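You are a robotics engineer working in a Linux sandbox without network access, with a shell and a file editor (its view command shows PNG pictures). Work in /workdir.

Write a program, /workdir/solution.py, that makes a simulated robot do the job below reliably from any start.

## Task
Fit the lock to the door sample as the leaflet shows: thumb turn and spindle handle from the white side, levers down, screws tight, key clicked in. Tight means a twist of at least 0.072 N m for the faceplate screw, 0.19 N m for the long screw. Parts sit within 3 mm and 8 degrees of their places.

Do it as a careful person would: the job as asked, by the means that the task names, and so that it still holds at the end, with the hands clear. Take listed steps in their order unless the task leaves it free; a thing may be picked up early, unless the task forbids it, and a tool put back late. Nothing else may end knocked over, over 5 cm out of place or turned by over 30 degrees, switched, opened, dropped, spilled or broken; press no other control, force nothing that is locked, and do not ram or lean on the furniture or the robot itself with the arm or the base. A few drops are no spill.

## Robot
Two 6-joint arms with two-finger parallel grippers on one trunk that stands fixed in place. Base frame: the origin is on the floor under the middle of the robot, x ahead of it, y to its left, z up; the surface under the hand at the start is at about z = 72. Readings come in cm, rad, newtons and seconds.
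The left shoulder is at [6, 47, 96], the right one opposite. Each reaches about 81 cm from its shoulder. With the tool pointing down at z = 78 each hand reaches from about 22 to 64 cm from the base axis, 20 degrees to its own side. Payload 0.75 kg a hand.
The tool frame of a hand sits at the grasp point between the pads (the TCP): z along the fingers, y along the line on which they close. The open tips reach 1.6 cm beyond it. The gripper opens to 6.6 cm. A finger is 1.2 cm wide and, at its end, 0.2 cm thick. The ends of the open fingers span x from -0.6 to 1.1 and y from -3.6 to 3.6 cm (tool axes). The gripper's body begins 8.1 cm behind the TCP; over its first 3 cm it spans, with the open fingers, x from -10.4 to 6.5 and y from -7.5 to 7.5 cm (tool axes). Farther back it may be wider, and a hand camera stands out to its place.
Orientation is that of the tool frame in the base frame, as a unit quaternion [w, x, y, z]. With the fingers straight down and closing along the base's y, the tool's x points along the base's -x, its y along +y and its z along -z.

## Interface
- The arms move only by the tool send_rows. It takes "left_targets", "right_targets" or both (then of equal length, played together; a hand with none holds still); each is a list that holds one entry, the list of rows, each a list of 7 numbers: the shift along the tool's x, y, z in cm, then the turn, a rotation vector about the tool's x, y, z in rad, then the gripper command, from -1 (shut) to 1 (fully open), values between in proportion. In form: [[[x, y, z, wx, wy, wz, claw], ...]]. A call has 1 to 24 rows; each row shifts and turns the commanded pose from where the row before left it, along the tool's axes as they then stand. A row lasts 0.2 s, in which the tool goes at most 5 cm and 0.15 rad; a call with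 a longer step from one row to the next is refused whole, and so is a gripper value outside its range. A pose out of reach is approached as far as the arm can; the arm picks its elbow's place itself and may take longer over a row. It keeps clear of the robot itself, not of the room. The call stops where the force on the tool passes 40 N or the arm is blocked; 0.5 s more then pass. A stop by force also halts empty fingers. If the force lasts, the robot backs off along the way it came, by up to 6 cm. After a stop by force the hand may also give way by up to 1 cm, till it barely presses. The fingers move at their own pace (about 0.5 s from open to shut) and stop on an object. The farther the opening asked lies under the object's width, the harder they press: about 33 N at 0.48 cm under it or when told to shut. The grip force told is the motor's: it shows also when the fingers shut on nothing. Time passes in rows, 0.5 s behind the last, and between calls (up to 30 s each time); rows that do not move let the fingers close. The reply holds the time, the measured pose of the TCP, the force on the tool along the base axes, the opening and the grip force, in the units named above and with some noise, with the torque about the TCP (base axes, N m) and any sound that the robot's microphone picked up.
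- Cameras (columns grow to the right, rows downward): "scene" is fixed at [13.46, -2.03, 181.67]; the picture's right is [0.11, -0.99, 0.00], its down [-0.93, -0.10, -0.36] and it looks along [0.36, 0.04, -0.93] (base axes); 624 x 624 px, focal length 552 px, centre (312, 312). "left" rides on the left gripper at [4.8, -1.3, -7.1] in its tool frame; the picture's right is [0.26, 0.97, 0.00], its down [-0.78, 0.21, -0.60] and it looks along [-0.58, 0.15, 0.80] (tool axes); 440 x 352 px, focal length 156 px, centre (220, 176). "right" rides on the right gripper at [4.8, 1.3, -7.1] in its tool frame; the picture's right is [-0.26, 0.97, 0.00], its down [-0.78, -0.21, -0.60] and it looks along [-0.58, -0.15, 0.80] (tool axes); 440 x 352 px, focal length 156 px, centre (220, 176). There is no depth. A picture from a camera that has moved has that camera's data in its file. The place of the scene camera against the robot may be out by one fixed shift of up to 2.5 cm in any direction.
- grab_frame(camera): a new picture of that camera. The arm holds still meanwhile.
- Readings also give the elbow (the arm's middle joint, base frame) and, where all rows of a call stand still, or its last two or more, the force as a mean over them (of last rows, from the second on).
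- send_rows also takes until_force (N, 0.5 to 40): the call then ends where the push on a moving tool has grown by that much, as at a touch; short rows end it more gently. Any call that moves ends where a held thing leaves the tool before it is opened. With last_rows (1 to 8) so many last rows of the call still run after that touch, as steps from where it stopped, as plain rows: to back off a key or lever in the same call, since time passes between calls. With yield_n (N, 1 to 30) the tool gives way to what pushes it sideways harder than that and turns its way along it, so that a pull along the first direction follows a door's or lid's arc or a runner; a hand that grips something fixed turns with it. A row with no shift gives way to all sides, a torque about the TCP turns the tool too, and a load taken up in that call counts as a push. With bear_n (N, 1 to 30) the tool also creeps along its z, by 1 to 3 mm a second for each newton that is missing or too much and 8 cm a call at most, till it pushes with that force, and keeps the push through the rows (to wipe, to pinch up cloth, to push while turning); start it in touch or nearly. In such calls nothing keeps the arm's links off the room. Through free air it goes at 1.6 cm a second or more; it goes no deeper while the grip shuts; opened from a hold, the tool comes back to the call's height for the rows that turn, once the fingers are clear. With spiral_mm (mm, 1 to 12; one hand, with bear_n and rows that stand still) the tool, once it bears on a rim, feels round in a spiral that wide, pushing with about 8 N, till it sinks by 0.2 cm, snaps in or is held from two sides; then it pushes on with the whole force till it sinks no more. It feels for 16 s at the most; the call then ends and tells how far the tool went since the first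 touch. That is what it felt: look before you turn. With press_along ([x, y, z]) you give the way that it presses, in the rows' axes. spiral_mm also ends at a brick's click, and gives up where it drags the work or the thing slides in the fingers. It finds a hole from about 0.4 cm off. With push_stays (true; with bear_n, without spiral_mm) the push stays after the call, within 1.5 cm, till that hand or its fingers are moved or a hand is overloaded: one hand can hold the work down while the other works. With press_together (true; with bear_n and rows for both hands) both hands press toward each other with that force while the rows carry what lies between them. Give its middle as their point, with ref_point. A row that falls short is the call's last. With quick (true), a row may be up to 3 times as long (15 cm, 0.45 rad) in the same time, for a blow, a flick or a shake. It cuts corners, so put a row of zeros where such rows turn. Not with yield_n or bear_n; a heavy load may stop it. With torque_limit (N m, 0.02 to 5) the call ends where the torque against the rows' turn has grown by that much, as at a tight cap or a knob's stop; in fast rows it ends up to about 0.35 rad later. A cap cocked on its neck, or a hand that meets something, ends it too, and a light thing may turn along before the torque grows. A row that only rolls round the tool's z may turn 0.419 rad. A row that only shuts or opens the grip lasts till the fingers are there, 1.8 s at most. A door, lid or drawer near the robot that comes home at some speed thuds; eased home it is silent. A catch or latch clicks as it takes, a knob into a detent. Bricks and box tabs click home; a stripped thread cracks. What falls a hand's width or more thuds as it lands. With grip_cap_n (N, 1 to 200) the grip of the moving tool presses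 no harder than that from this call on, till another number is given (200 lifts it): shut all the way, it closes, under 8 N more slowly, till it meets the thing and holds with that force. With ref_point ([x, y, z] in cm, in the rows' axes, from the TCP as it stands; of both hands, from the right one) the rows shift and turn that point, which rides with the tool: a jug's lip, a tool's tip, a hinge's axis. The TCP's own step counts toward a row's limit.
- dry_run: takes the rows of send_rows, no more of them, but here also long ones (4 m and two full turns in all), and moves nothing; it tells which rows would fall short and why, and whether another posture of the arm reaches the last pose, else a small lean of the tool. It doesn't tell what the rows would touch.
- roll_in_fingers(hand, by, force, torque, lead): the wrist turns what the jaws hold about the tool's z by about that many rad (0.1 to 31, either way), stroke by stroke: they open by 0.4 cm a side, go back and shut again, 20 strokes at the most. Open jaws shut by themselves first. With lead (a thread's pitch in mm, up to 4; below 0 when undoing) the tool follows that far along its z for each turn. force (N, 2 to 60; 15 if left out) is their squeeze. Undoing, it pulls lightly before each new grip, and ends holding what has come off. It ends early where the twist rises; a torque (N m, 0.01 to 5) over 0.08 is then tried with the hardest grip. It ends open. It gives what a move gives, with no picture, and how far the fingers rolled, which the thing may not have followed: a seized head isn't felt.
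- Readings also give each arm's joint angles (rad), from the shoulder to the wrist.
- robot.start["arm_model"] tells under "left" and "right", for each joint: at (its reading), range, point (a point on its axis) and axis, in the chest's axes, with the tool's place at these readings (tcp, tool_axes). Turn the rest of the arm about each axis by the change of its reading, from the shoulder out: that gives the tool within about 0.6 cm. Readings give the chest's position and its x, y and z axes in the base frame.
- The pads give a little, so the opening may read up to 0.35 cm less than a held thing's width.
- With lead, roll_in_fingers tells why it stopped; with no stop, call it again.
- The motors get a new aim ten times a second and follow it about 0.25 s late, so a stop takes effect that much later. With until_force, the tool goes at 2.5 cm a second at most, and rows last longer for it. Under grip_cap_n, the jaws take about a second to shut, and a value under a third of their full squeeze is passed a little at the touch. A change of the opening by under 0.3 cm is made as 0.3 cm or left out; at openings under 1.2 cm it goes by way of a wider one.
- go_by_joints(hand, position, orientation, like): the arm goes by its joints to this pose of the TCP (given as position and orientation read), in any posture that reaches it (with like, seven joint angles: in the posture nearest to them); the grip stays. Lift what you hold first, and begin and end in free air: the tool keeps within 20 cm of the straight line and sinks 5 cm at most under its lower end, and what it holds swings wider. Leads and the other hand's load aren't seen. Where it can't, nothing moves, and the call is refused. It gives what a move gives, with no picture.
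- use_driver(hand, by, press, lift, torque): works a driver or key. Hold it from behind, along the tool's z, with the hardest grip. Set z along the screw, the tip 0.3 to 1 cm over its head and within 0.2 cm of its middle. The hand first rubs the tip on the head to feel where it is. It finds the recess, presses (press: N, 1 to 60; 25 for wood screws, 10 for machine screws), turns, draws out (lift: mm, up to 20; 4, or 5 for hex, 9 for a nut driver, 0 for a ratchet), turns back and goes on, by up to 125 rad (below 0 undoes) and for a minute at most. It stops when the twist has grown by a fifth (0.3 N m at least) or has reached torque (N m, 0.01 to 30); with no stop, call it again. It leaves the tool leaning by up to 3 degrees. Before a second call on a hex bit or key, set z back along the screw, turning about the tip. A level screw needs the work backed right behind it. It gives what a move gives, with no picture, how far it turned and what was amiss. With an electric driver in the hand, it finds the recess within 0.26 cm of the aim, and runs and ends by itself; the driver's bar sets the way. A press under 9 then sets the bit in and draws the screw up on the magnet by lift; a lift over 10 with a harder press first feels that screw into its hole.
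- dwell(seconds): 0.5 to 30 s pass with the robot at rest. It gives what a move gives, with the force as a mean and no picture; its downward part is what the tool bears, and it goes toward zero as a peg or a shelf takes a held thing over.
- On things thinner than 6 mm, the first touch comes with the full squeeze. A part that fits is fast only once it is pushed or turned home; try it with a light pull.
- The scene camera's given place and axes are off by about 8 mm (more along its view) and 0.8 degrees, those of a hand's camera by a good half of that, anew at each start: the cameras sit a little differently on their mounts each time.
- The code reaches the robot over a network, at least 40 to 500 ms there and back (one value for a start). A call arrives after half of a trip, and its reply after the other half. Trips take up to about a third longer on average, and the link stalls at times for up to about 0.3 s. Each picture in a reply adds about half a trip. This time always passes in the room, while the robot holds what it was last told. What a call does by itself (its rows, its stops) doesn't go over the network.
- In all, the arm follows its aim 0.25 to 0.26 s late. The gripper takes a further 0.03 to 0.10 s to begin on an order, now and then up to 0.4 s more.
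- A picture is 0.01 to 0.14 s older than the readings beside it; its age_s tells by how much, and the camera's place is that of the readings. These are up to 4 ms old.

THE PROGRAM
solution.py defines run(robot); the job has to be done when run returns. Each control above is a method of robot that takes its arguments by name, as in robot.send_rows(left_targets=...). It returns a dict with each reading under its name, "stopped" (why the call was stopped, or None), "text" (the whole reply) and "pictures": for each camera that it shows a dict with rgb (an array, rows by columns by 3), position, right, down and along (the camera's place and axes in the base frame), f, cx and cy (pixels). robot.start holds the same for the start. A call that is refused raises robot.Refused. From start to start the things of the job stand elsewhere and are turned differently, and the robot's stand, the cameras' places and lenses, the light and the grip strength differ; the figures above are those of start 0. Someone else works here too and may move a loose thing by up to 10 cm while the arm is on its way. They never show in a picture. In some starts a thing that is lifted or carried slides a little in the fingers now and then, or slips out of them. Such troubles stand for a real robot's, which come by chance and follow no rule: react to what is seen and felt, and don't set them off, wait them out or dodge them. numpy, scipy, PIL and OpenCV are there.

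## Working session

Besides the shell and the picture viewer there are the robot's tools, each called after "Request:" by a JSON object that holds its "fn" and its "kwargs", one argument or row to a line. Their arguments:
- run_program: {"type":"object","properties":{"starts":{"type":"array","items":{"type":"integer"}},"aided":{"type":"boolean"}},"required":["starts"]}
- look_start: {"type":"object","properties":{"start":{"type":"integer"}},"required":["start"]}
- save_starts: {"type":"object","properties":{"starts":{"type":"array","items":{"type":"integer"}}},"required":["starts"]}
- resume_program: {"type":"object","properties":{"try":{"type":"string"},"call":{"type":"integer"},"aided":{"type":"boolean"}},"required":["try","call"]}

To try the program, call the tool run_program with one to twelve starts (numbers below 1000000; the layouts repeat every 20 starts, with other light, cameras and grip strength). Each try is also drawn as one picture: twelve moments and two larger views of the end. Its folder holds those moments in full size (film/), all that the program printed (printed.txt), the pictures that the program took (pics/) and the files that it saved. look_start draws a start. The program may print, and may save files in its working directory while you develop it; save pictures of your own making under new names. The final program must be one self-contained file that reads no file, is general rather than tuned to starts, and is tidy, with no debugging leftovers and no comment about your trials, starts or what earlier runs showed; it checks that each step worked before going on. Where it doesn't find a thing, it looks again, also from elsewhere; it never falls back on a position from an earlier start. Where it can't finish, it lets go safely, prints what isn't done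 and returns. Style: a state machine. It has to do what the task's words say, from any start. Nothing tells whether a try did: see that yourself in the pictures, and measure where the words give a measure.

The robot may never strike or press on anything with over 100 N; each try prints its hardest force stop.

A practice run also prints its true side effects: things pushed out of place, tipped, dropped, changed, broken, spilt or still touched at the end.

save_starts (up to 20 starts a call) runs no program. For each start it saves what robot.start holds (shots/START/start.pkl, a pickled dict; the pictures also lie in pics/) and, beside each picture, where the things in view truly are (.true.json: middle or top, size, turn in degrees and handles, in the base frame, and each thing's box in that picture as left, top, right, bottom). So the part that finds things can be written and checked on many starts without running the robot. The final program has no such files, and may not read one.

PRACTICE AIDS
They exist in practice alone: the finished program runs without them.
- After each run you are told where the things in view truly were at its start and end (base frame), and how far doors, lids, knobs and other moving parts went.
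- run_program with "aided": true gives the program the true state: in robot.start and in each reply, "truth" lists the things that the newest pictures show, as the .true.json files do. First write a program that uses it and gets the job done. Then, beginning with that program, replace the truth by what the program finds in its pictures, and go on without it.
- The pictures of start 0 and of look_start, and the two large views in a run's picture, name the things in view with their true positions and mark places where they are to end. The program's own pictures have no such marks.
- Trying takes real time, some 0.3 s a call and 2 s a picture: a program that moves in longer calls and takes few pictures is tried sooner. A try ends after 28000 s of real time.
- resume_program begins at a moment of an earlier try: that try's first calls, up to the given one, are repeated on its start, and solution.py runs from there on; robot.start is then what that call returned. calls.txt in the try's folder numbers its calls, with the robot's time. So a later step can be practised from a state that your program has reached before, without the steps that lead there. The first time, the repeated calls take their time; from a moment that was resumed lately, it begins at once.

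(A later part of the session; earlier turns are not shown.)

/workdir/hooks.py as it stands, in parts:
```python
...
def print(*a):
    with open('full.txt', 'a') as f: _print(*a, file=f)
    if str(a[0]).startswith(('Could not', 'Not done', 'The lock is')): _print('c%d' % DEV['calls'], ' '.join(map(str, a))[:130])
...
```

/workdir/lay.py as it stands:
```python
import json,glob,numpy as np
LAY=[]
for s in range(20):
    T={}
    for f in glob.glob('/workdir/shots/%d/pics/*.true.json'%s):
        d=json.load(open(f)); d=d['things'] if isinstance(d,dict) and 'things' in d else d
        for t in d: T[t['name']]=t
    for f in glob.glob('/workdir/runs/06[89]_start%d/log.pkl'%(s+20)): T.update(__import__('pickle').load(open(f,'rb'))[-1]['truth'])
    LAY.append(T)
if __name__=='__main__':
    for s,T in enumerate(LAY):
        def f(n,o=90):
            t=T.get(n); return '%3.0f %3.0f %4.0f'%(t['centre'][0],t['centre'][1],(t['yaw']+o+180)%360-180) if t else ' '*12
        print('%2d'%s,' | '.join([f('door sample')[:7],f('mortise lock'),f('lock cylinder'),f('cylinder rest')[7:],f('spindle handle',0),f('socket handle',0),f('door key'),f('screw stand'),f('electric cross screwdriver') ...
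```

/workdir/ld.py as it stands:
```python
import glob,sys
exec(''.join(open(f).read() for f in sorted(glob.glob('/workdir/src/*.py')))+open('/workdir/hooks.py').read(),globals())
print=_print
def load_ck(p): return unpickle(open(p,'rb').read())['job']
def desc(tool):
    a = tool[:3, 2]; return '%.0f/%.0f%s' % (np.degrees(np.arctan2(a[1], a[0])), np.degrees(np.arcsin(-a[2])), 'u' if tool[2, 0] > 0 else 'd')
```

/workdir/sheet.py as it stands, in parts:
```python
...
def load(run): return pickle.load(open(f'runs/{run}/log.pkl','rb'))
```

```bash
cd /workdir && cat src/78_fitting.py src/80_steps.py
```

```text
# ----------------------------------------------------------------------------
# Putting a part into its hole.
# ----------------------------------------------------------------------------

SIDE_PUSH = 9.5     # for a harder one the aim would lead the soft waist so far that the arm counts as blocked


class Inserting(Handling):
    def oversee(self, course, distance):
        """Has the free arm watch the part and its hole, if it can, across the view of the hand that bears it."""
        eye, way = course.part.bearer.other, course.way
        balls = course.part.shape.balls(course.place(course.entry + 1))[:, :3]
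        hole = place(course.place(course.entry), course.tip)
        across = unit(np.cross(way, hole - eye.other.camera.pose[:3, 3]))
        across *= np.sign(across @ (hole - eye.shoulder[:3, 3]))
        direction = across + 0.5 * way if way[2] < -0.5 else (0.8, 0.3 * way[1], -0.5)
        near = balls[np.linalg.norm(balls - hole, axis=1) < 0.8 * distance]
        points = np.vstack([near[::len(near) // 8 + 1], hole + np.outer((-2, 0, 0, 2), X)])
        tools = [course.tool(course.entry / 2), course.tool(0), course.tool(0) @ pose(-STANDOFF * Z)]
        try:
            self.watch(eye, points, direction, distance, [eye.other.nearest(tool, eye.other.joints) for tool in tools])
        except Trouble:
            return []
        return [eye]

    def glance(self, course, eyes):
        """The hand that bears the part, and those that watch, see how it stands to the door."""
        marks = [self.door] * (course.parent.parent is self.door) + [course.parent]
        if self.lock.parent is self.door and course.way[2] < -0.5 and self.door in marks:
            marks.insert(1, self.lock)
        self.check_hold(course.part.bearer, eyes, marks)

    def creep(self, course, eyes, beyond, aside=(0, 0)):
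        """Takes aim from 1 cm off and goes on slowly, one way, as if the tip went in by so much. On a level
        way the soft waist lets a tip that touches slide forward, so the aim lies on the hole's near side."""
        arm, slip = course.part.bearer, 0.18 * (abs(course.way[2]) < 0.5)
        aside = np.subtract(aside, (slip, 0))
        if course.short < course.entry + 0.3:
            arm.lean(course.tool(course.entry + 0.3, aside), -course.way)
        arm.line(course.tool(course.entry + 1, aside))
        self.glance(course, eyes)
        for short in (0.6, 0.25):
            arm.follow(arm.track([course.tool(course.entry + short, aside)]))
        arm.follow(arm.track([course.tool(course.entry - beyond - slip, aside)]), pace=0.06, free=False)

    def enter(self, course, eyes, beyond):
        """Creeps up to the hole, time and again, until the tip goes in. Where a good aim fails, it aims aside."""
        aims = [(0, 0), (0, 0), (0, 0.07), (0, -0.07), (0.07, 0), (-0.07, 0), (0, 0.14), (0, -0.14)]
        self.glance(course, eyes)
        for attempt in range(12):
            if course.short < course.entry - beyond:
                return
            self.creep(course, eyes, beyond, aims[0])
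            if attempt > 1 and course.short > course.entry - 0.55 * beyond and course.part not in self.screws:
                self.stir(course, 0.25, 1.5)
            if course.short < course.entry - 0.55 * beyond:
                return
            if np.linalg.norm(course.miss()[:2] - aims[0]) < 0.09:
                aims.append(aims.pop(0))
            course.part.loosen(0.05 * course.part.play)
        raise Trouble(f"the {course.part.name} does not go in")

    def stir(self, course, radius, force):
        """Leans the part on what stops it, leads it twice round its way and rocks it about that."""
        arm, tools = course.part.bearer, []
        axis, tool = pose(place(course.part.pose, course.tip), course.frame), course.tool(course.short)
        for share in np.linspace(0, 1, 25)[1:]:
            size, angle = radius * np.sin(np.pi * share) ** 0.5, 4 * np.pi * share
            step = pose((size * np.cos(angle), size * np.sin(angle), 0.15), turn(Z * size * 0.2 * np.sin(1.5 * angle)))
            tools.append(axis @ step @ inverse(axis) @ tool)
        arm.target = arm.joints
        arm.follow(arm.track(tools), pace=0.6, force=force * course.way, free=False)

    def bear(self, course, stride, force):
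        """Aims the part a stride further and pushes on it; a hand that backs the work pushes back."""
        arm = course.part.bearer
        if arm.other.backing is not None:
            arm.other.lean(arm.other.backing, -course.way, -min(force + 1, SIDE_PUSH + 0.5) * course.way)
        miss = difference(course.tool(course.short), arm.tool.pose)
        miss[:3] -= course.way * (miss[:3] @ course.way)
        course.trim = 0.75 * course.trim + 0.6 * miss / max(1, 2.5 * np.linalg.norm(miss[:3]), 25 * np.linalg.norm(miss[3:]))
        arm.lean(nudged(course.tool(course.short - stride), course.trim), course.way, force * course.way)

    def slide(self, course, near, limit=5.0, longest=0.8):
        """Slides a part that has gone in on to within `near` of its seat, and stirs it where it sticks."""
        stride, force, patience = 0.3, 0.5, 3.0
        while course.short > near and patience > 0:
            before, most = course.short, limit * (0.6 if patience == 3 else 1)
            self.bear(course, stride, force)
            gain = before - course.short
            if gain < 0.08 and force >= most:
                force *= 0.7
                self.stir(course, 0.3 - 0.05 * patience, force)
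                patience -= 0.2 if before - course.short > 0.1 else 1
            force = np.clip(force + np.clip(1.5 - 2 * gain / stride, -1, 1.5), 0, most)
            stride = np.clip(1.3 * gain + 0.1, 0.1, min(longest, course.short + 0.2))
        return course.short <= near

    def press(self, course, forces):
        """Pushes on a part by one force after the other, until it clicks or strays; tells whether it clicked."""
        clicks = self.scene.clicks
        for force in forces:
            self.bear(course, 0.1, force)
            if self.scene.clicks > clicks or course.astray > 0.3 + 0.02 * force:
                break
        return self.scene.clicks > clicks

    def squeeze(self, course):
        """Pushes a part against the backing hand. Until it snaps in, both hands then press harder and harder."""
        arm, still = course.part.bearer, [[[0, 0, 0, 0, 0, 0, -1]] * 5]
        self.press(course, np.linspace(2, SIDE_PUSH, 5))
        for force in range(12, 26, 2):
            if self.scene.snapped or course.astray > 0.025 * force:
                return
            if arm.call(self.robot.send_rows, left_targets=still, right_targets=still,
                        bear_n=force, press_together=True)["stopped"]:
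                arm.other.rest()
                arm.rest()
                return

    @staticmethod
    def ease_off(course):
        """Takes the push off, hand by hand. The joints are led nowhere, lest they pull the part out again."""
        arm = course.part.bearer
        if arm.other.backing is None:
            arm.relax()
        else:
            arm.other.relax(-SIDE_PUSH / 2 * course.way)
            arm.rest()
            arm.other.rest()

    def send_home(self, course, eyes, limit):
        """Slides and presses a part on by a force up to a limit, or squeezes it in; sees whether it is home."""
        arm, near = course.part.bearer, self.slide(course, 0.45, limit)
        if course.snaps and arm.other.backing is not None and course.short < 0.8:
            self.squeeze(course)
        elif near:
            self.press(course, np.linspace(0, limit, 5)[1:])
        self.ease_off(course)
        self.door.loosen(lying(self.door.pose, 0.2, 0.7))
        self.see([arm, *eyes], self.door, course.parent, course.part)
        return course.is_home(0.15)

    def draw_bit(self, course):
        """Pulls lightly and turns back by degrees, as the twist that is left clamps the bit in the recess."""
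        arm, seated, short = self.driver.bearer, self.driver.pose, course.short
        for angle in np.arange(0, 18, 1.5):
            arm.lean(nudged(seated, np.r_[0.8 * Z, angle * DEG * Z]) @ inverse(self.driver.local), Z)
            if course.short > short + 0.45:
                break
        arm.line(shifted(arm.tool.pose, 4 * Z), free=False)

    def draw_out(self, course):
        """Takes a part back from its hole, if a light pull does it."""
        arm = course.part.bearer
        if course.astray < 2 and -2 < course.short < course.entry + 0.5:
            if course.parent in self.screws:
                self.draw_bit(course)
            else:
                arm.haul(shifted(arm.tool.pose, (course.short - course.hover) * course.way), 6)
                arm.relax()


# ----------------------------------------------------------------------------
# The steps of the job.
# ----------------------------------------------------------------------------

FREE_REACH, LADEN_REACH, WRIST_REACH = 74.5, 68.0, 58.5     # level distances from a shoulder
DOOR_HOLDS = 6.5                                            # a push that does not slide the door sample
PAYLOAD = 7.0


class Job(Inserting):
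    def __init__(self, robot):
        super().__init__(robot)
        self.door_place, self.snapped = None, set()

    # Where the door sample stands

    def site_costs(self, shifts, purpose):
        """What speaks against each shift of the door sample, above all for the part that is to go in next:
        the arms' reach, and things that stand in the way of its base or of the hanging levers."""
        door, solids = self.door.pose, self.scene.solids([self.door, *self.door.borne])

        def beyond(arm, point, reach):
            return np.maximum(arm.span(place(door, point) + shifts) - reach, 0)

        def hindrance(arm, way):
            lever = place(door, [(SPINDLE_X, -y * arm.sense, 3.4) for y in PLATE_FACE + NECK + np.arange(way + 1)])
            return (5 * np.maximum(0.8 - gaps(lever + shifts[:, None], TUBE, solids), 0)
                    + beyond(arm, (SPINDLE_X, -22.6 * arm.sense, 0), WRIST_REACH))

        laden = [beyond(arm, PILOT_X * X, LADEN_REACH) for arm in (self.left, self.right)]
        screws = beyond(self.right, PILOT_X * X, FREE_REACH) + np.min(laden, 0) + beyond(self.left, 0 * X, LADEN_REACH - 2)
        spindle, socket = hindrance(self.left, 11), hindrance(self.right, 5)
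        needs = {self.lock: 4 * screws + 2 * (laden[1] > 1.5) + 4 * np.minimum(spindle + socket, 1),
                 self.spindle: 20 * spindle + 4 * np.minimum(socket, 1), self.socket: 20 * socket}
        base = place(door, lattice((-14.5, -8.5), (14.5, 8.5), 1) + 0.4 * Z)
        rim = np.vstack([base[0], base[-1], base[:, 0], base[:, -1]])
        room = np.array([gaps(rim + share * shifts[:, None], 0, solids) for share in np.linspace(0, 1, 6)])
        length = np.linalg.norm(shifts, axis=1)
        return (needs[purpose] + 3 * (length > 0) + 0.3 * length + 0.3 * np.abs(shifts[:, 1])
                + 1000 * (room.min(0) < np.minimum(room[0] - 0.1, 1)) + 2 * np.maximum(2.5 - room[-1], 0))

    def site_door(self, purpose):
        """Slides the door sample to where there is reach and room to put a part in."""
        if self.door_place is None:
            self.door_place = self.door.pose[:3, 3]
        for _ in range(3):
            shifts = lattice((-16, -8), (16, 8), 1).reshape(-1, 3)
            away = self.door.pose[:3, 3] + shifts - self.door_place
            shifts = shifts[(np.abs(away[:, :2] - (-5.5, 0)) < (10, 8.5)).all(1) | ~shifts.any(1)]
            shift = shifts[self.site_costs(shifts, purpose).argmin()]
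            if not shift.any():
                return
            self.shift_door(shift)

    def return_door(self):
        for _ in range(3):
            away = flat(self.door_place - self.door.pose[:3, 3])
            if np.linalg.norm(away) < 3.8:
                return
            self.shift_door(away - 2 * unit(away))
        raise Trouble("the door sample is not back in its place")

    def shift_door(self, shift):
        """The arm whose soft waist has less to bear slides the door sample, and takes some of its weight meanwhile."""
        door, way, options = self.door, unit(shift), []
        for arm in self.scene.arms:
            places = [shifted(door.pose, shift + 6 * way), door.pose]
            merits, joints = rate(arm, door, door.grasps, places, without=door.borne)
            merits = np.minimum(merits, rate(arm, door, door.grasps, [door.pose])[0])
            points = place(door.pose, door.grasps["pose"][:, :3, 3])
            merits -= (0.3 * np.abs(np.cross(points - arm.shoulder[:3, 3], way)[:, 2])
                       + (0.1 + abs(way[1])) * np.abs(door.grasps["pose"][:, 0, 3]))
            options += [(merits[choice], arm, door.grasps[choice], joints[choice, -1]) for choice in best_of(merits, 1)]
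        if not options:
            raise Trouble("the hands find no way to shift the door sample")
        _, arm, grasp, standoff = max(options, key=lambda option: option[0])
        self.park(arm.other)
        self.take(arm, door, grasp, standoff)
        with door.trying(grasp):
            arm.haul(shifted(arm.tool.pose, shift), 25, force=3 * way + PAYLOAD * Z)
        arm.rest()
        self.release_door(arm)
        self.find_door()

    def release_door(self, arm):
        self.let_go(arm)
        self.note(self.door, upright(self.door.pose), 0.4, 3)
        self.park(arm)

    # The lock and its screws

    def fit_lock(self):
        arm, lock = self.left, self.lock
        course = Course(lock, self.door, [pose(DOOR_TOP * Z)], -Z, (0, 0, -7.4), 7.1, hover=3.5)
        self.door.shape = door_shape(lock_in=course.engaged)
        self.fetch(arm, course, lift=6, tilt=20)
        eyes = self.oversee(course, 17)
        self.enter(course, eyes, 0.6)
        if not self.slide(course, 0.6, longest=1.2):
            raise Trouble("the lock sticks in its mortise")
        self.door.shape = door_shape(lock_in=True)
        for radius in (0.15, 0.2, 0.25, 0.3, 0.3):
            self.bear(course, 0.3, 2)
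            self.stir(course, radius, 3)
            self.let_go(arm, self.door)
            self.door.loosen(lying(self.door.pose, 0.1, 0.4))
            lock.reset(self.door, pose((DOOR_TOP + 0.15) * Z), doubt([0.1, 0.1, 0.15], [1, 0.6, 0.5]))
            if lock in self.see([arm, *eyes], self.door, lock) and course.short + 11 * abs(lock.local[2, 0]) < 0.19:
                self.scene.tie(lock, self.door, course.place(0), doubt([0.1, 0.08, 0.02], [0.5, 0.1, 0.3]))
                return
            self.take(arm, lock, lock.taken, arm.joints)
        raise Trouble("the faceplate does not lie flush")

    def set_screw(self, screw, x):
        arm, length = self.right, screw.shape.length
        seats = spun(pose((x, 0, DOOR_TOP + PROUD + 0.2)))
        course = Course(screw, self.door, seats, -Z, -length * Z, length - PROUD - 0.2, hover=2)
        self.fetch(arm, course, lift=length - 0.5, tilt=60)
        eyes = self.oversee(course, 11)
        for _ in range(6):
            self.enter(course, eyes, 0.4)
            if arm.haul(course.tool(0), 1.5, stride=0.6) < 0.5:
                break
            self.draw_out(course)
        else:
            raise Trouble(f"the {screw.name} does not go in")
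        self.let_go(arm, self.door)
        screw.reset(self.door, pose((x, 0, DOOR_TOP + PROUD)), doubt(0.03, [1, 1, 0]))
        self.confirm(screw, [arm, *eyes])

    def drive(self, screw):
        """Sets the bit on a screw and bears on it, which starts the motor, until the clutch clicks.
        The screw is tight if it has sunk by then, or if the clutch clicks again on a second go."""
        arm, clicks = self.driver.bearer or self.right, 0
        if arm.span(screw.pose[:3, 3]) > max(LADEN_REACH, arm.other.span(screw.pose[:3, 3])) + 1.5:
            arm = arm.other
        course = Course(self.driver, screw, spun(np.eye(4)), -Z, (0, 0, 0), 0, hover=3)
        self.fetch(arm, course, lift=8, tilt=25)
        eyes = self.oversee(course, 12)
        self.glance(course, eyes)
        for _ in range(10):
            self.creep(course, eyes, 0.25)
            for depth in (0.5, 0.75, 1.0, 1.25):
                if course.short < 0.4 - depth:
                    arm.follow(arm.track([course.tool(-depth)]), pace=0.06, free=False)
            if course.astray < 0.13:
                if self.press(course, (2, 4, 7, 10, 13) + (16,) * 8) and not self.press(course, (16, 16)):
                    clicks += 1
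                    if screw.local[2, 3] + course.short < DOOR_TOP + PROUD - 0.3 or clicks > 1:
                        break
                screw.loosen(doubt([0, 0, 0.25], 0))
                self.driver.loosen(0.2 * self.driver.play)
        else:
            raise Trouble(f"the {screw.name} is not tight")
        self.draw_bit(course)
        screw.reset(self.door, pose((*screw.local[:2, 3], DOOR_TOP + 0.4)), doubt(0.03, [1, 1, 0]))

    def stow_driver(self):
        arm = self.right
        seats = [pose(0.6 * Z, turn(Z * angle * DEG)) for angle in (0, -9, 9, -18, 18)]
        course = Course(self.driver, self.block, seats, -Z, (0, 0, 0), 6.4)
        self.fetch(arm, course, lift=8, tilt=25)
        self.enter(course, [], 0.6)
        self.slide(course, 0.2, longest=1.2)
        if course.short > 1.5:
            raise Trouble("the driver sticks in its block")
        self.let_go(arm)
        self.driver.loosen(doubt(0.15, 1.5))
        if not self.see([arm], self.driver):
            self.examine(self.driver, [arm])

    # The parts that go in from the sides

    def fit_level(self, arm, course, lift, distance, back):
        """Puts a part in along a level way and presses it home, if need be while the other hand holds `back`."""
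        part = course.part
        self.fetch(arm, course, lift)
        self.scene.snapped &= course.engaged
        eyes = self.oversee(course, distance)
        self.enter(course, eyes, 0.55)
        if back is self.spindle or not self.send_home(course, eyes, DOOR_HOLDS):
            self.brace(arm.other, back, part.pose[:3, 3])
            self.send_home(course, [], 11 if back is self.door else 6)
            self.withdraw(arm.other)
        if not course.is_home(0.25):
            raise Trouble(f"the {part.name} does not go home")
        self.let_go(arm, self.door)
        self.door.loosen(lying(self.door.pose, 0.2, 0.7))
        part.reset(self.door, inverse(self.door.pose) @ course.place(0.05), doubt([0.04, 0.2, 0.04], 1.5))
        self.confirm(part, [arm, *eyes])
        if not course.is_home(0.3):
            raise Trouble(f"the {part.name} has not stayed home")

    def fit_cylinder(self):
        course = Course(self.cylinder, self.door, [pose((CYLINDER_X, -0.1, HOLE_HEIGHT))], -Y, (-0.8, -3, 0), 6.02)
        self.fit_level(self.left, course, 3, 14, self.door)

    def fit_spindle(self):
        course = Course(self.spindle, self.door, [pose((SPINDLE_X, PLATE_FACE, HOLE_HEIGHT))], -Y, -SPINDLE * Y, SPINDLE)
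        self.fit_level(self.left, course, 6, 14, self.door)
        self.spindle.play = doubt([0.03, 0.5, 0.03], [2, 1, 2])

    def fit_socket(self):
        seat = pose(-2 * PLATE_FACE * Y, turn(np.pi * Z))
        course = Course(self.socket, self.spindle, [seat], Y, (0, 0, 0), 1.76, snaps=True)
        self.fit_level(self.right, course, 6, 12, self.spindle)

    def fit_key(self):
        course = Course(self.key, self.cylinder, [pose(-3 * Y)], Y, 2.6 * Y, 2.6, snaps=True)
        self.fit_level(self.right, course, 3, 10, self.cylinder)

    # After trouble

    def recover(self):
        """Brings both arms to rest and clear of things, and finds out anew what they hold."""
        for arm in self.scene.arms:
            arm.rest()
            arm.links.loosen(np.eye(6) * (0.3 * DEG) ** 2)
        for arm in self.scene.arms:
            if arm.load is self.door:
                self.release_door(arm)
            elif arm.load is not None and arm.opening < 0.08:
                self.lose(arm)
        for arm in self.free_arms:
            with suppress(Trouble):
                if arm.claw == -1 or arm.clearance(arm.joints) < 1.5:
                    self.withdraw(arm)
            self.park(arm)
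        for arm in self.scene.arms:
            if arm.load is not None:
                self.draw_out(self.course)
                if not any(self.regain(arm) for _ in range(2)) and not self.course.engaged:
                    self.park(arm.other)
                    self.lay_down(arm)
        if self.scene.floor == BENCH:
            self.find_door()

    def lose(self, arm):
        """The load has left the fingers: it has either sunk into its hole or fallen somewhere."""
        part, course = arm.load, self.course
        part.known, arm.load = course.engaged, None
        part.hand_to(self.door if course.engaged and part is not self.driver else None)
        if course.engaged and course.way[2] < -0.5:
            part.local = shifted(part.local, -course.short * Z)

    def give_up(self):
        """Leaves nothing in the hands, and the tool and the door sample in their places if it can."""
        troubles = Trouble, self.robot.Refused, np.linalg.LinAlgError
        with suppress(*troubles):
            self.recover()
            if self.driver.bearer is not None:
                self.stow_driver()
        for arm in self.scene.arms:
            with suppress(*troubles):
                self.unload(arm)
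        with suppress(*troubles):
            if self.door_place is not None and len(self.free_arms) == 2:
                self.return_door()
        for arm in self.scene.arms:
            with suppress(*troubles):
                self.unload(arm)

    def unload(self, arm):
        if arm.load is not None and (arm.load is self.door or self.course.engaged):
            self.let_go(arm)
        elif arm.load is not None:
            self.lay_down(arm)
        self.park(arm)

    def clear_hands(self):
        for arm in self.scene.arms:
            self.park(arm)
```

```bash
cd /workdir && cat src/90_machine.py; cat t_a.py t_k3.py; cat hooks.py; cat lg.sh
```

```text
# ----------------------------------------------------------------------------
# The state machine.
# ----------------------------------------------------------------------------

class State(Enum):
    FIND_DOOR = "find the door sample"
    FIND_THINGS = "find the parts and the driver"
    DOOR_IN_REACH = "slide the door sample within reach"
    LOCK = "put the lock into its mortise"
    SET_NEAR = "set the near faceplate screw"
    SET_FAR = "set the far faceplate screw"
    DRIVE_FAR = "tighten the far faceplate screw"
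    DRIVE_NEAR = "tighten the near faceplate screw"
    STOW = "put the driver back"
    CYLINDER = "put the cylinder in from the white side"
    SET_LONG = "set the long screw"
    DRIVE_LONG = "tighten the long screw"
    STOW_AGAIN = "put the driver back for good"
    ROOM_FOR_SPINDLE = "make room for the spindle handle"
    SPINDLE = "put the spindle handle in from the white side"
    ROOM_FOR_SOCKET = "make room for the socket handle"
    SOCKET = "snap the socket handle on"
    KEY = "click the key in"
    DOOR_BACK = "slide the door sample back"
    CLEAR = "take the hands clear"
    RECOVER = "recover from trouble"
    GIVE_UP = "let go safely"
    END = "end"


ATTEMPTS = 7


def steps(job):
    """The working states in their order, each with its action. An action raises Trouble unless it has worked."""
    near, far, long = job.screws
    return {
        State.FIND_DOOR: job.find_door,
        State.FIND_THINGS: job.find_things,
        State.DOOR_IN_REACH: lambda: job.site_door(job.lock),
        State.LOCK: job.fit_lock,
        State.SET_NEAR: lambda: job.set_screw(near, -PILOT_X),
        State.SET_FAR: lambda: job.set_screw(far, PILOT_X),
        State.DRIVE_FAR: lambda: job.drive(far),
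        State.DRIVE_NEAR: lambda: job.drive(near),
        State.STOW: job.stow_driver,
        State.CYLINDER: job.fit_cylinder,
        State.SET_LONG: lambda: job.set_screw(long, LONG_SCREW_X),
        State.DRIVE_LONG: lambda: job.drive(long),
        State.STOW_AGAIN: job.stow_driver,
        State.ROOM_FOR_SPINDLE: lambda: job.site_door(job.spindle),
        State.SPINDLE: job.fit_spindle,
        State.ROOM_FOR_SOCKET: lambda: job.site_door(job.socket),
        State.SOCKET: job.fit_socket,
        State.KEY: job.fit_key,
        State.DOOR_BACK: job.return_door,
        State.CLEAR: job.clear_hands,
    }


def run(robot):
    job = Job(robot)
    actions = {**steps(job), State.RECOVER: job.recover}
    pending, failures = list(steps(job)), 0
    state = pending[0]
    while state is not State.END:
        if state is State.GIVE_UP:
            job.give_up()
            print("Not done:", "; ".join(step.value for step in pending))
            return
        try:
            actions[state]()
        except (Trouble, robot.Refused, np.linalg.LinAlgError) as trouble:
            print(f"Could not {state.value}: {trouble}")
            failures += 1
            state = State.RECOVER if failures < ATTEMPTS else State.GIVE_UP
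        else:
            if state is not State.RECOVER:
                pending, failures = pending[1:], 0
            state = pending[0] if pending else State.END
    print("The lock is fitted.")
from t_b import *
for n in range(20):
    b=make(n); z=np.zeros((1,3)); out=[n,b.door_place[:2].round(),*b.moves[:]]; b.moves.clear(); d=b.door
    def fl(arm,c,lift,*a,**k):
        m=c.rate(arm,c.part.grasps)[0]; 
        try: h=b.first_grasp(c.part,arm,m,lift)[0].name[0]
        except Trouble: h='NONE'
        out.append('%s %.1f/%d %s'%(c.part.name[:3],m.max(),np.isfinite(m).sum(),h))
        if c.part in b.rests: b.rests[c.part][0].hand_to(None)
        c.part.reset(d,inverse(d.pose)@c.place(0),doubt(0,0))
    b.fit_level=fl; b.rests[b.lock][0].hand_to(None); b.lock.reset(d,pose(DOOR_TOP*Z),doubt(0,0)); b.fit_cylinder()
    b.site_door(b.spindle); out+=b.moves; b.moves.clear()
    b.fit_spindle(); b.site_door(b.socket); out+=b.moves; b.fit_socket(); b.fit_key(); print(*out)
from t_b import *
for n in map(int,sys.argv[1:]):
    b=make(n); d=b.door
    def fl(arm,c,lift,*a,**k):
        if c.part in b.rests: b.rests[c.part][0].hand_to(None)
        c.part.reset(d,inverse(d.pose)@c.place(0),doubt(0,0))
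    b.fit_level=fl; b.rests[b.lock][0].hand_to(None); b.lock.reset(d,pose(DOOR_TOP*Z),doubt(0,0)); b.fit_cylinder()
    b.site_door(b.spindle); b.fit_spindle(); b.site_door(b.socket); b.fit_socket()
    k=b.key; print(n,k.pose[:2,3].round(),'%4.0f'%np.degrees(heading(k.pose)))
    fam={'len':lambda sk:pinches((0,-.15,0),Y,5.4,{-sk:0,sk:0},.6-2.75*np.sin(sk*DEG),step=5),'len.9':lambda sk:pinches((0,-.15,0),Y,5.4,{-sk:0,sk:0},.9-2.75*np.sin(sk*DEG),step=5),
      'head':lambda sk:pinches((0,-1.8,0),X,2.55,{-sk-15:0,sk+15:0},.9,step=5),'blade':lambda sk:pinches((0,1.4,0),X,.88,{-sk-30:0,sk+30:0},.9,step=5),'flat':lambda sk:pinches((0,1.5,0),Z,.5,{-sk-15:0,sk+15:0},1.1,step=5)}
    for f,mk in fam.items():
        out=[]
        for sk in range(0,31,5):
            G=mk(sk); m,j=rate(b.right,k,G,[shifted(k.pose,3*Z),k.pose]); i=m.argmax()
            out.append('%d: %.1f %s'%(sk,m[i],desc(k.pose,G['pose'][i])) if np.isfinite(m[i]) else '%d: -'%sk)
        print('  ',f,' | '.join(out))
    if n==5:
      arm=b.right
      for f,mk in fam.items():
        for sk in range(0,26,5):
            G=mk(sk); T=k.pose@G['pose']; J=arm.solve(np.stack([pose(3*Z)@T,T,T@pose(-3.5*Z)],1)); L=leeway(J).min(-1); w,i=np.nonzero(L>-.05)
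            if not len(i): continue
            gap=arm.clearance(J[w,i],[k],G['opening'][i,None],laden=False,alone=True).min(-1); o=[]
            for a in np.argsort(-gap)[:6:2]:
                c,r=arm.balls(J[w[a],i[a]],G['opening'][i[a]],False); nm=min([t for t in b.scene.frames if isinstance(t,Thing) and t.known and t is not k],key=lambda t:gaps(c,r,t.solids()).min()).name
                o.append('%.2f %s lee %.2f %s'%(gap[a],desc(k.pose,G['pose'][i[a]]),L[w[a],i[a]],nm))
            print(f,sk,' | '.join(o))


# ---------------- development hooks ----------------
import pickle, io, os, time, traceback, base64
np.set_printoptions(precision=2, suppress=True, linewidth=170)
DEV = dict(fits=[], calls=0, clock=0, truth={}, shots=[], log=[], pics=[], verbose=False)


_print = print
def print(*a):
    with open('full.txt', 'a') as f: _print(*a, file=f)
    if str(a[0]).startswith(('Could not', 'Not done', 'The lock is')): _print('c%d' % DEV['calls'], ' '.join(map(str, a))[:130])
def brief(*a): print(*a); _print(*a)


class Counted:
    def __init__(s, robot): s._r = robot; s.start = robot.start; s.Refused = robot.Refused
    def __getattr__(s, n):
        f = getattr(s._r, n)
        def g(**k):
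            r = f(**k); DEV['calls'] += 1; DEV['clock'] = r.get('clock', DEV.get('clock'))
            for t in r.get('truth') or []: DEV['truth'][t['name']] = t
            if r.get('truth'): DEV['last'] = r['truth']
            if n != 'grab_frame':
                extra = [l for l in r['text'].split('\n') if not l.startswith(('left_', 'right_', 'clock', 'chest', 'truth', 'stops so far', 'left joints allow', 'right joints allow'))]
                if extra: print('  [%d] %s' % (DEV['calls'], ' | '.join(extra)[:400]))
            return r
        return g


class Pk(pickle.Pickler):
    def persistent_id(s, o):
        if isinstance(o, Counted): return 'robot'
        if isinstance(o, type) and globals().get(o.__name__) is o and o.__module__ == __name__: return o.__name__
    def reducer_override(s, o):
        if type(o).__module__ == __name__ and not isinstance(o, type) and hasattr(o, '__dict__') and not callable(o):
            return object.__new__, (type(o),), o.__dict__
        return NotImplemented


def unpickle(data, robot=None):
    u = pickle.Unpickler(io.BytesIO(data)); u.persistent_load = lambda n: robot if n == 'robot' else globals()[n]
    return u.load()


def checkpoint(job, name):
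    keep, job.pictures = job.pictures, []
    with open('ck_%s.pkl' % name, 'wb') as f: Pk(f).dump(dict(job=job, calls=DEV['calls'], truth=DEV['truth'], random=RANDOM.bit_generator.state))
    job.pictures = keep
    print('== %s  call %d  t=%s  cpu %.0f' % (name, DEV['calls'], DEV.get('clock'), time.process_time()))


def fmt(step): return '[%s | %s]' % (' '.join('%.2f' % v for v in step[:3]), ' '.join('%.1f' % v for v in np.degrees(step[3:])))


def draw(picture, shape, where, solids, label):
    S = Sighting(picture, shape, where, solids); H, W = picture.free.shape; px = S.pixels
    box = (0, 0, W, H) if len(px) < 3 else (max(0, int(px[:, 0].min()) - 20), max(0, int(px[:, 1].min()) - 20), min(W, int(px[:, 0].max()) + 20), min(H, int(px[:, 1].max()) + 20))
    s = min(440 / (box[2] - box[0]), 330 / (box[3] - box[1]))
    im = cv2.resize(picture.rgb.astype(np.uint8)[box[1]:box[3], box[0]:box[2]], None, fx=s, fy=s, interpolation=cv2.INTER_CUBIC)
    if len(px) >= 3:
        o, c = S.measure(2)
        for (u, v), oo, cc in zip(px, o, c):
            cv2.circle(im, (int(((u - box[0] + .5) * s - .5) * 8), int(((v - box[1] + .5) * s - .5) * 8)), 6, (0, 255, 0) if abs(oo) < .8 and cc > .4 else (255, 0, 255), -1, cv2.LINE_AA, 3)
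    cv2.putText(im, label, (3, 14), 0, .45, (0, 0, 0), 3); cv2.putText(im, label, (3, 14), 0, .45, (255, 255, 0), 1)
    return im


_fit, _sight = Scene.fit, Scene.sight
def _kept_fit(self, views, thing, *a):
    r = _fit(self, views, thing, *a); DEV['fits'].append(r); return r
def _logged_sight(self, views, thing):
    DEV['fits'] = []; guess = thing.pose; solids = [self.solids(without=[thing]) + arm.other.solids() for arm in views]; tools = [arm.tool.pose for arm in views]
    seen = _sight(self, views, thing); F = DEV['fits']
    wide = len(F) > 1 and F[1][0].support > F[0][0].support + .07; fit, _, spread = F[int(wide)]
    step = fit.steps(guess); n = len(DEV['shots']); chi = np.sqrt(step @ np.linalg.solve(spread, step))
    if DEV.get('fitlog', False) or wide or not seen or chi > 5:
        print('  fit%d c%d %s %s %.2f/%.0f %s chi %.1f%s%s' % (n, DEV['calls'], ''.join(arm.name[0] for arm in views), thing.name, fit.support, fit.extent, fmt(step[:6]), chi, ' SHIFT(%.2f)' % F[0][0].support if wide else '', '' if seen else ' UNSEEN'))
    os.makedirs('fits', exist_ok=True)
    for i, (arm, picture) in enumerate(views.items()):
        cv2.imwrite('fits/%03d.jpg' % (n + i), draw(picture, thing.shape, fit.poses[i], solids[i], '%d %s %s %.2f' % (n + i, arm.name[0], thing.name, fit.support))[:, :, ::-1], [1, 90]); DEV['shots'].append(n + i)
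        DEV['pics'].append(dict(n=n + i, group=n, f=picture.f, rgb=cv2.imencode('.png', picture.rgb.astype(np.uint8))[1] if DEV.get('keep', True) else None, free=np.packbits(picture.free), camera=picture.camera.copy(), name=thing.name, guess=guess, spread=spread, pose=fit.poses[i], support=fit.support, solids=solids[i], arm=arm.name, tool=tools[i]))
    return seen
Scene.fit, Scene.sight = _kept_fit, _logged_sight


def snap(arm, name):
    cv2.imwrite('%s.png' % name, arm.look().rgb.astype(np.uint8)[:, :, ::-1])


def true_pose(name):
    T = DEV['truth']; t = T[name]; c = np.array(t['centre'], float); R = turn(Z * (t['yaw'] + 90) * DEG)
    if name == 'lock cylinder':
        R = turn(Z * (T['cylinder rest']['yaw'] + 90) * DEG); return pose(c + R @ [.5, -1.45, 0], R)
    if name == 'door key': return pose(c + R @ [0, .15, 0], R)
    if name == 'spindle handle': return pose(c, turn(Z * t['yaw'] * DEG) @ turn(-Y * np.pi / 2)) @ pose((0, 1, 4.95))
    if name == 'socket handle': return pose(c, turn(Z * (t['yaw'] + 180) * DEG) @ turn(Y * np.pi / 2)) @ pose((0, -2.8, 4.95))
    c[2] = {'mortise lock': 80.3, 'electric cross screwdriver': 72.6, 'screw stand': 76.5}.get(name, 72)
    return pose(c, R)


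_run, _steps, _Job = run, steps, Job
def steps(job):
    def wrap(state, f):
        def g():
            if state.name == DEV.get('stop'): raise SystemExit
            if getattr(job, 'at', None) != state.name: job.at = state.name; checkpoint(job, state.name)
            f()
        return g
    S = list(_steps(job).items()); first = [s.name for s, _ in S].index(DEV.get('first', 'FIND_DOOR'))
    return {s: wrap(s, f) for s, f in S[first:]}


def run(robot):
    global Job
    robot = Counted(robot)
    for t in robot.start.get('truth') or []: DEV['truth'][t['name']] = t
    try:
        if RESUME:
            saved = unpickle(base64.b64decode(RESUME[min(RESUME, key=lambda t: abs(t - robot.start['clock']))]), robot); job = saved['job']; DEV['calls'] = saved['calls']; DEV['truth'] = saved['truth']; reshape(job); DEV['first'] = job.at
            RANDOM.bit_generator.state = saved['random']
        else:
            job = Job(robot)
        def once(robot):
            global Job
            Job = _Job; return job
        DEV['job'] = job; develop(job); Job = once; _run(robot); checkpoint(job, 'END')
    except SystemExit: pass
    except Exception:
        Job = _Job
        if 'job' in locals(): checkpoint(job, 'fail')
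        print(traceback.format_exc()); brief('CRASH', ' > '.join(f.name for f in traceback.extract_tb(__import__('sys').exc_info()[2]) if len(f.name) > 3)[-200:], traceback.format_exc().split('\n')[-2])
    finally:
        pickle.dump(DEV['pics'], open('fits.pkl', 'wb')); pickle.dump(DEV['log'], open('log.pkl', 'wb'))
        print('cpu %.0f rss %d' % (time.process_time(), __import__('resource').getrusage(0).ru_maxrss // 1000))


_follow = Arm.follow
def _logged_follow(self, targets, *a, **k):
    before = self.joints; r = _follow(self, targets, *a, **k)
    if DEV['verbose']:
        f = lambda v: ' '.join('%5.1f' % x for x in v * 1e3)
        print('   c%d want %s | got %s | lag %s' % (DEV['calls'], f(self.target - before), f(self.joints - before), f(self.aim - self.joints)))
    return r
Arm.follow = _logged_follow

_haul = Arm.haul
def _h(self, goal, *a, **k):
    if self.load is None or self.load.name != 'door sample': return _haul(self, goal, *a, **k)
    L = []; DEV['each'] = lambda arm: L.append('%s~%.0f/F%.0f' % (np.round(difference(goal, arm.tool.pose)[:3], 1).tolist(), np.linalg.norm(arm.command[:3, 3] - arm.measured[:3, 3]), np.linalg.norm(arm.force)))
    try: return _haul(self, goal, *a, **k)
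    finally: DEV['each'] = None; print(' hauling', ' '.join(L).replace(', ', ','))
Arm.haul = _h
# lg.sh RUN [starts...] : condensed logs
r=$1; shift
for s in "$@"; do echo "--- $s"; grep -v '^  File\|^    \|^Traceback\|^\[\|^<run_path\|^$\|^cpu\|^== fail\|^== drawn\|^== surveyed\|^FAIL' runs/${r}_start$s/full.txt | cut -c1-${W:-230} | grep -v "${X:-zzz}"; done
```

```bash
cd /workdir; cat t_b.py t_k.py t_k2.py; python3 -c "
import pickle
s=pickle.load(open('shots/0/start.pkl','rb'))
for j in s['arm_model']['right']['joints'] if 'joints' in s['arm_model']['right'] else s['arm_model']['right'].items(): print(j)
"; ls runs | tail -20
```

```text
from ld import *
from lay import LAY
class R:
    def __init__(s,n): s.start=pickle.load(open('shots/%d/start.pkl'%n,'rb'))
NAMES = {'door': 'door sample', 'lock': 'mortise lock', 'cylinder': 'lock cylinder', 'key': 'door key', 'driver': 'electric cross screwdriver', 'stand': 'screw stand', 'spindle': 'spindle handle', 'socket': 'socket handle','leaflet':'leaflet'}
import ld; Scene.sight=ld._sight
def desc(where,g):
    a=(where@g)[:3,2]; return '%4.0f/%2.0f%s'%(np.degrees(np.arctan2(a[1],a[0])),np.degrees(np.arcsin(-a[2])),'u' if (where@g)[2,0]>0 else 'd')
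def make(n):
    b=Job(R(n)); DEV['truth']=T=dict(LAY[n]); T.setdefault('cylinder rest',dict(yaw=T['lock cylinder']['yaw']+67))
    b.scene.floor=BENCH
    for a,nm in NAMES.items():
        if nm in T: b.note(getattr(b,a),true_pose(nm),.3,2)
    b.moves=[]
    def sd(shift): b.door.local=shifted(b.door.local,shift); b.moves.append(shift[:2])
    b.shift_door=sd; b.site_door(b.lock); return b
if __name__=='__main__':
  for n in range(20):
    t0=time.time(); b=make(n); z=np.zeros((1,3)); out=[n,b.door_place[:2].round(),b.moves[:],b.site_costs(z,False)]; b.moves.clear()
    for p in (b.lock,b.cylinder): b.rests[p][0].hand_to(None); p.known=False
    b.site_door(True); print(*out,b.moves,b.site_costs(z,True),round(time.time()-t0,1))
from t_b import *
for n in range(20):
    b=make(n); d=b.door
    def fl(arm,c,lift,*a,**k):
        if c.part in b.rests: b.rests[c.part][0].hand_to(None)
        c.part.reset(d,inverse(d.pose)@c.place(0),doubt(0,0))
    b.fit_level=fl; b.rests[b.lock][0].hand_to(None); b.lock.reset(d,pose(DOOR_TOP*Z),doubt(0,0)); b.fit_cylinder()
    b.site_door(b.spindle); b.fit_spindle(); b.site_door(b.socket); b.fit_socket()
    k=b.key; out=['%2d'%n,k.pose[:2,3].round(),'%4.0f'%np.degrees(heading(k.pose))]
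    for yaw in (0,10,20,30):
      out.append('| y%d'%yaw)
      for sk in (0,12,24,30):
        G=np.concatenate([pinches((0,-1.6,0),turn(Z*s*yaw*DEG)@X,2.55+.025*yaw,{-sk:0,sk:0},dp) for s in (-1,1) for dp in (1.0,)])
        m,j=rate(b.right,k,G,[shifted(k.pose,3*Z),k.pose]); i=m.argmax()
        out.append('%4.1f'%m[i] if np.isfinite(m[i]) else '   -')
    out.append('| blade')
    for sk in (0,12,24,32,40):
        G=pinches((0,1.2,0),X,.88,{-sk:0,sk:0},1.0)
        m,j=rate(b.right,k,G,[shifted(k.pose,3*Z),k.pose]); i=m.argmax()
        out.append('%4.1f'%m[i] if np.isfinite(m[i]) else '   -')
    print(*out)
from ld import *
def g(G):
    p=G['pose']; return 'at %s z %s y %s w%.2f'%(place(p,FINGERTIP).round(2),p[:3,2].round(2),p[:3,1].round(2),G['width'])
def room(a,oa,b,ob): return (cdist(hands(a['pose'],oa),hands(b['pose'],ob))-HAND_RADII-HAND_RADII[:,None]).min()
for r in sys.argv[1:]:
    job=load_ck('runs/%s/ck_KEY.pkl'%r); k=job.key
    class R: start=pickle.load(open('shots/0/start.pkl','rb'))
    import ld; Scene.sight=lambda *a:None; k.grasps=Job(R).key.grasps
    c=Course(k, job.cylinder, [pose(-3 * Y)], Y, 2.6 * Y, 2.6); m=c.rate(job.right,k.grasps)[0]
    try: hand,_,G,q=job.first_grasp(k,job.right,m,3)
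    except Trouble: print(r,'NONE'); continue
    print(r,g(G),'tip in hand',place(inverse(G['pose']),2.6*Y).round(2),'back',place(inverse(G['pose']),-2.9*Y).round(2),q.round(2))
    row=relay(k,job.right,np.array([G]),np.zeros(1),job.right,m)
    for a,b in zip(row,row[1:]): print('     ',g(b),'room open %.2f closed %.2f mixed %.2f %.2f'%(room(a,a['opening'],b,b['opening']),room(a,a['width'],b,b['width']),room(a,a['width'],b,b['opening']),room(a,a['opening'],b,b['width'])))
('at', [0.89867, 0.24278, 0.0, 1.29434, 0.00436, 1.62019, 0.89239])
('range', [[-3.05433, 3.05433], [-1.81514, 1.22173], [0.0, 0.0], [0.03491, 3.10669], [-3.05433, 3.05433], [-1.8326, 2.19911], [-3.05433, 3.05433]])
('point', [[6.0, -47.0, -4.81], [6.0, -47.0, 0.0], [6.0, -47.0, 0.0], [14.09, -36.83, 27.69], [26.54, -21.19, 28.36], [32.76, -13.37, 28.69], [32.62, -13.47, 18.22]])
('axis', [[0.0, 0.0, 1.0], [-0.7825, 0.6227, 0.0], [0.0, 0.0, 0.0], [-0.7825, 0.6227, 0.0], [0.6223, 0.782, 0.0335], [-0.7826, 0.6226, 0.0043], [-0.0132, -0.0098, -0.9999]])
('slides', [False, False, False, False, False, False, False])
('tcp', [32.5, -13.57, 8.72])
('tool_axes', [[-0.9999, -0.0056, 0.0125], [-0.0057, 0.9999, -0.0097], [-0.0124, -0.0098, -0.9999]])
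081_start116
082_start116
083_start102
084_start116
085_start102
086_start116
087_start116
088_start103
088_start104
088_start105
088_start108
088_start109
088_start110
089_start111
089_start112
089_start113
089_start115
089_start117
089_start119
089_start136
```

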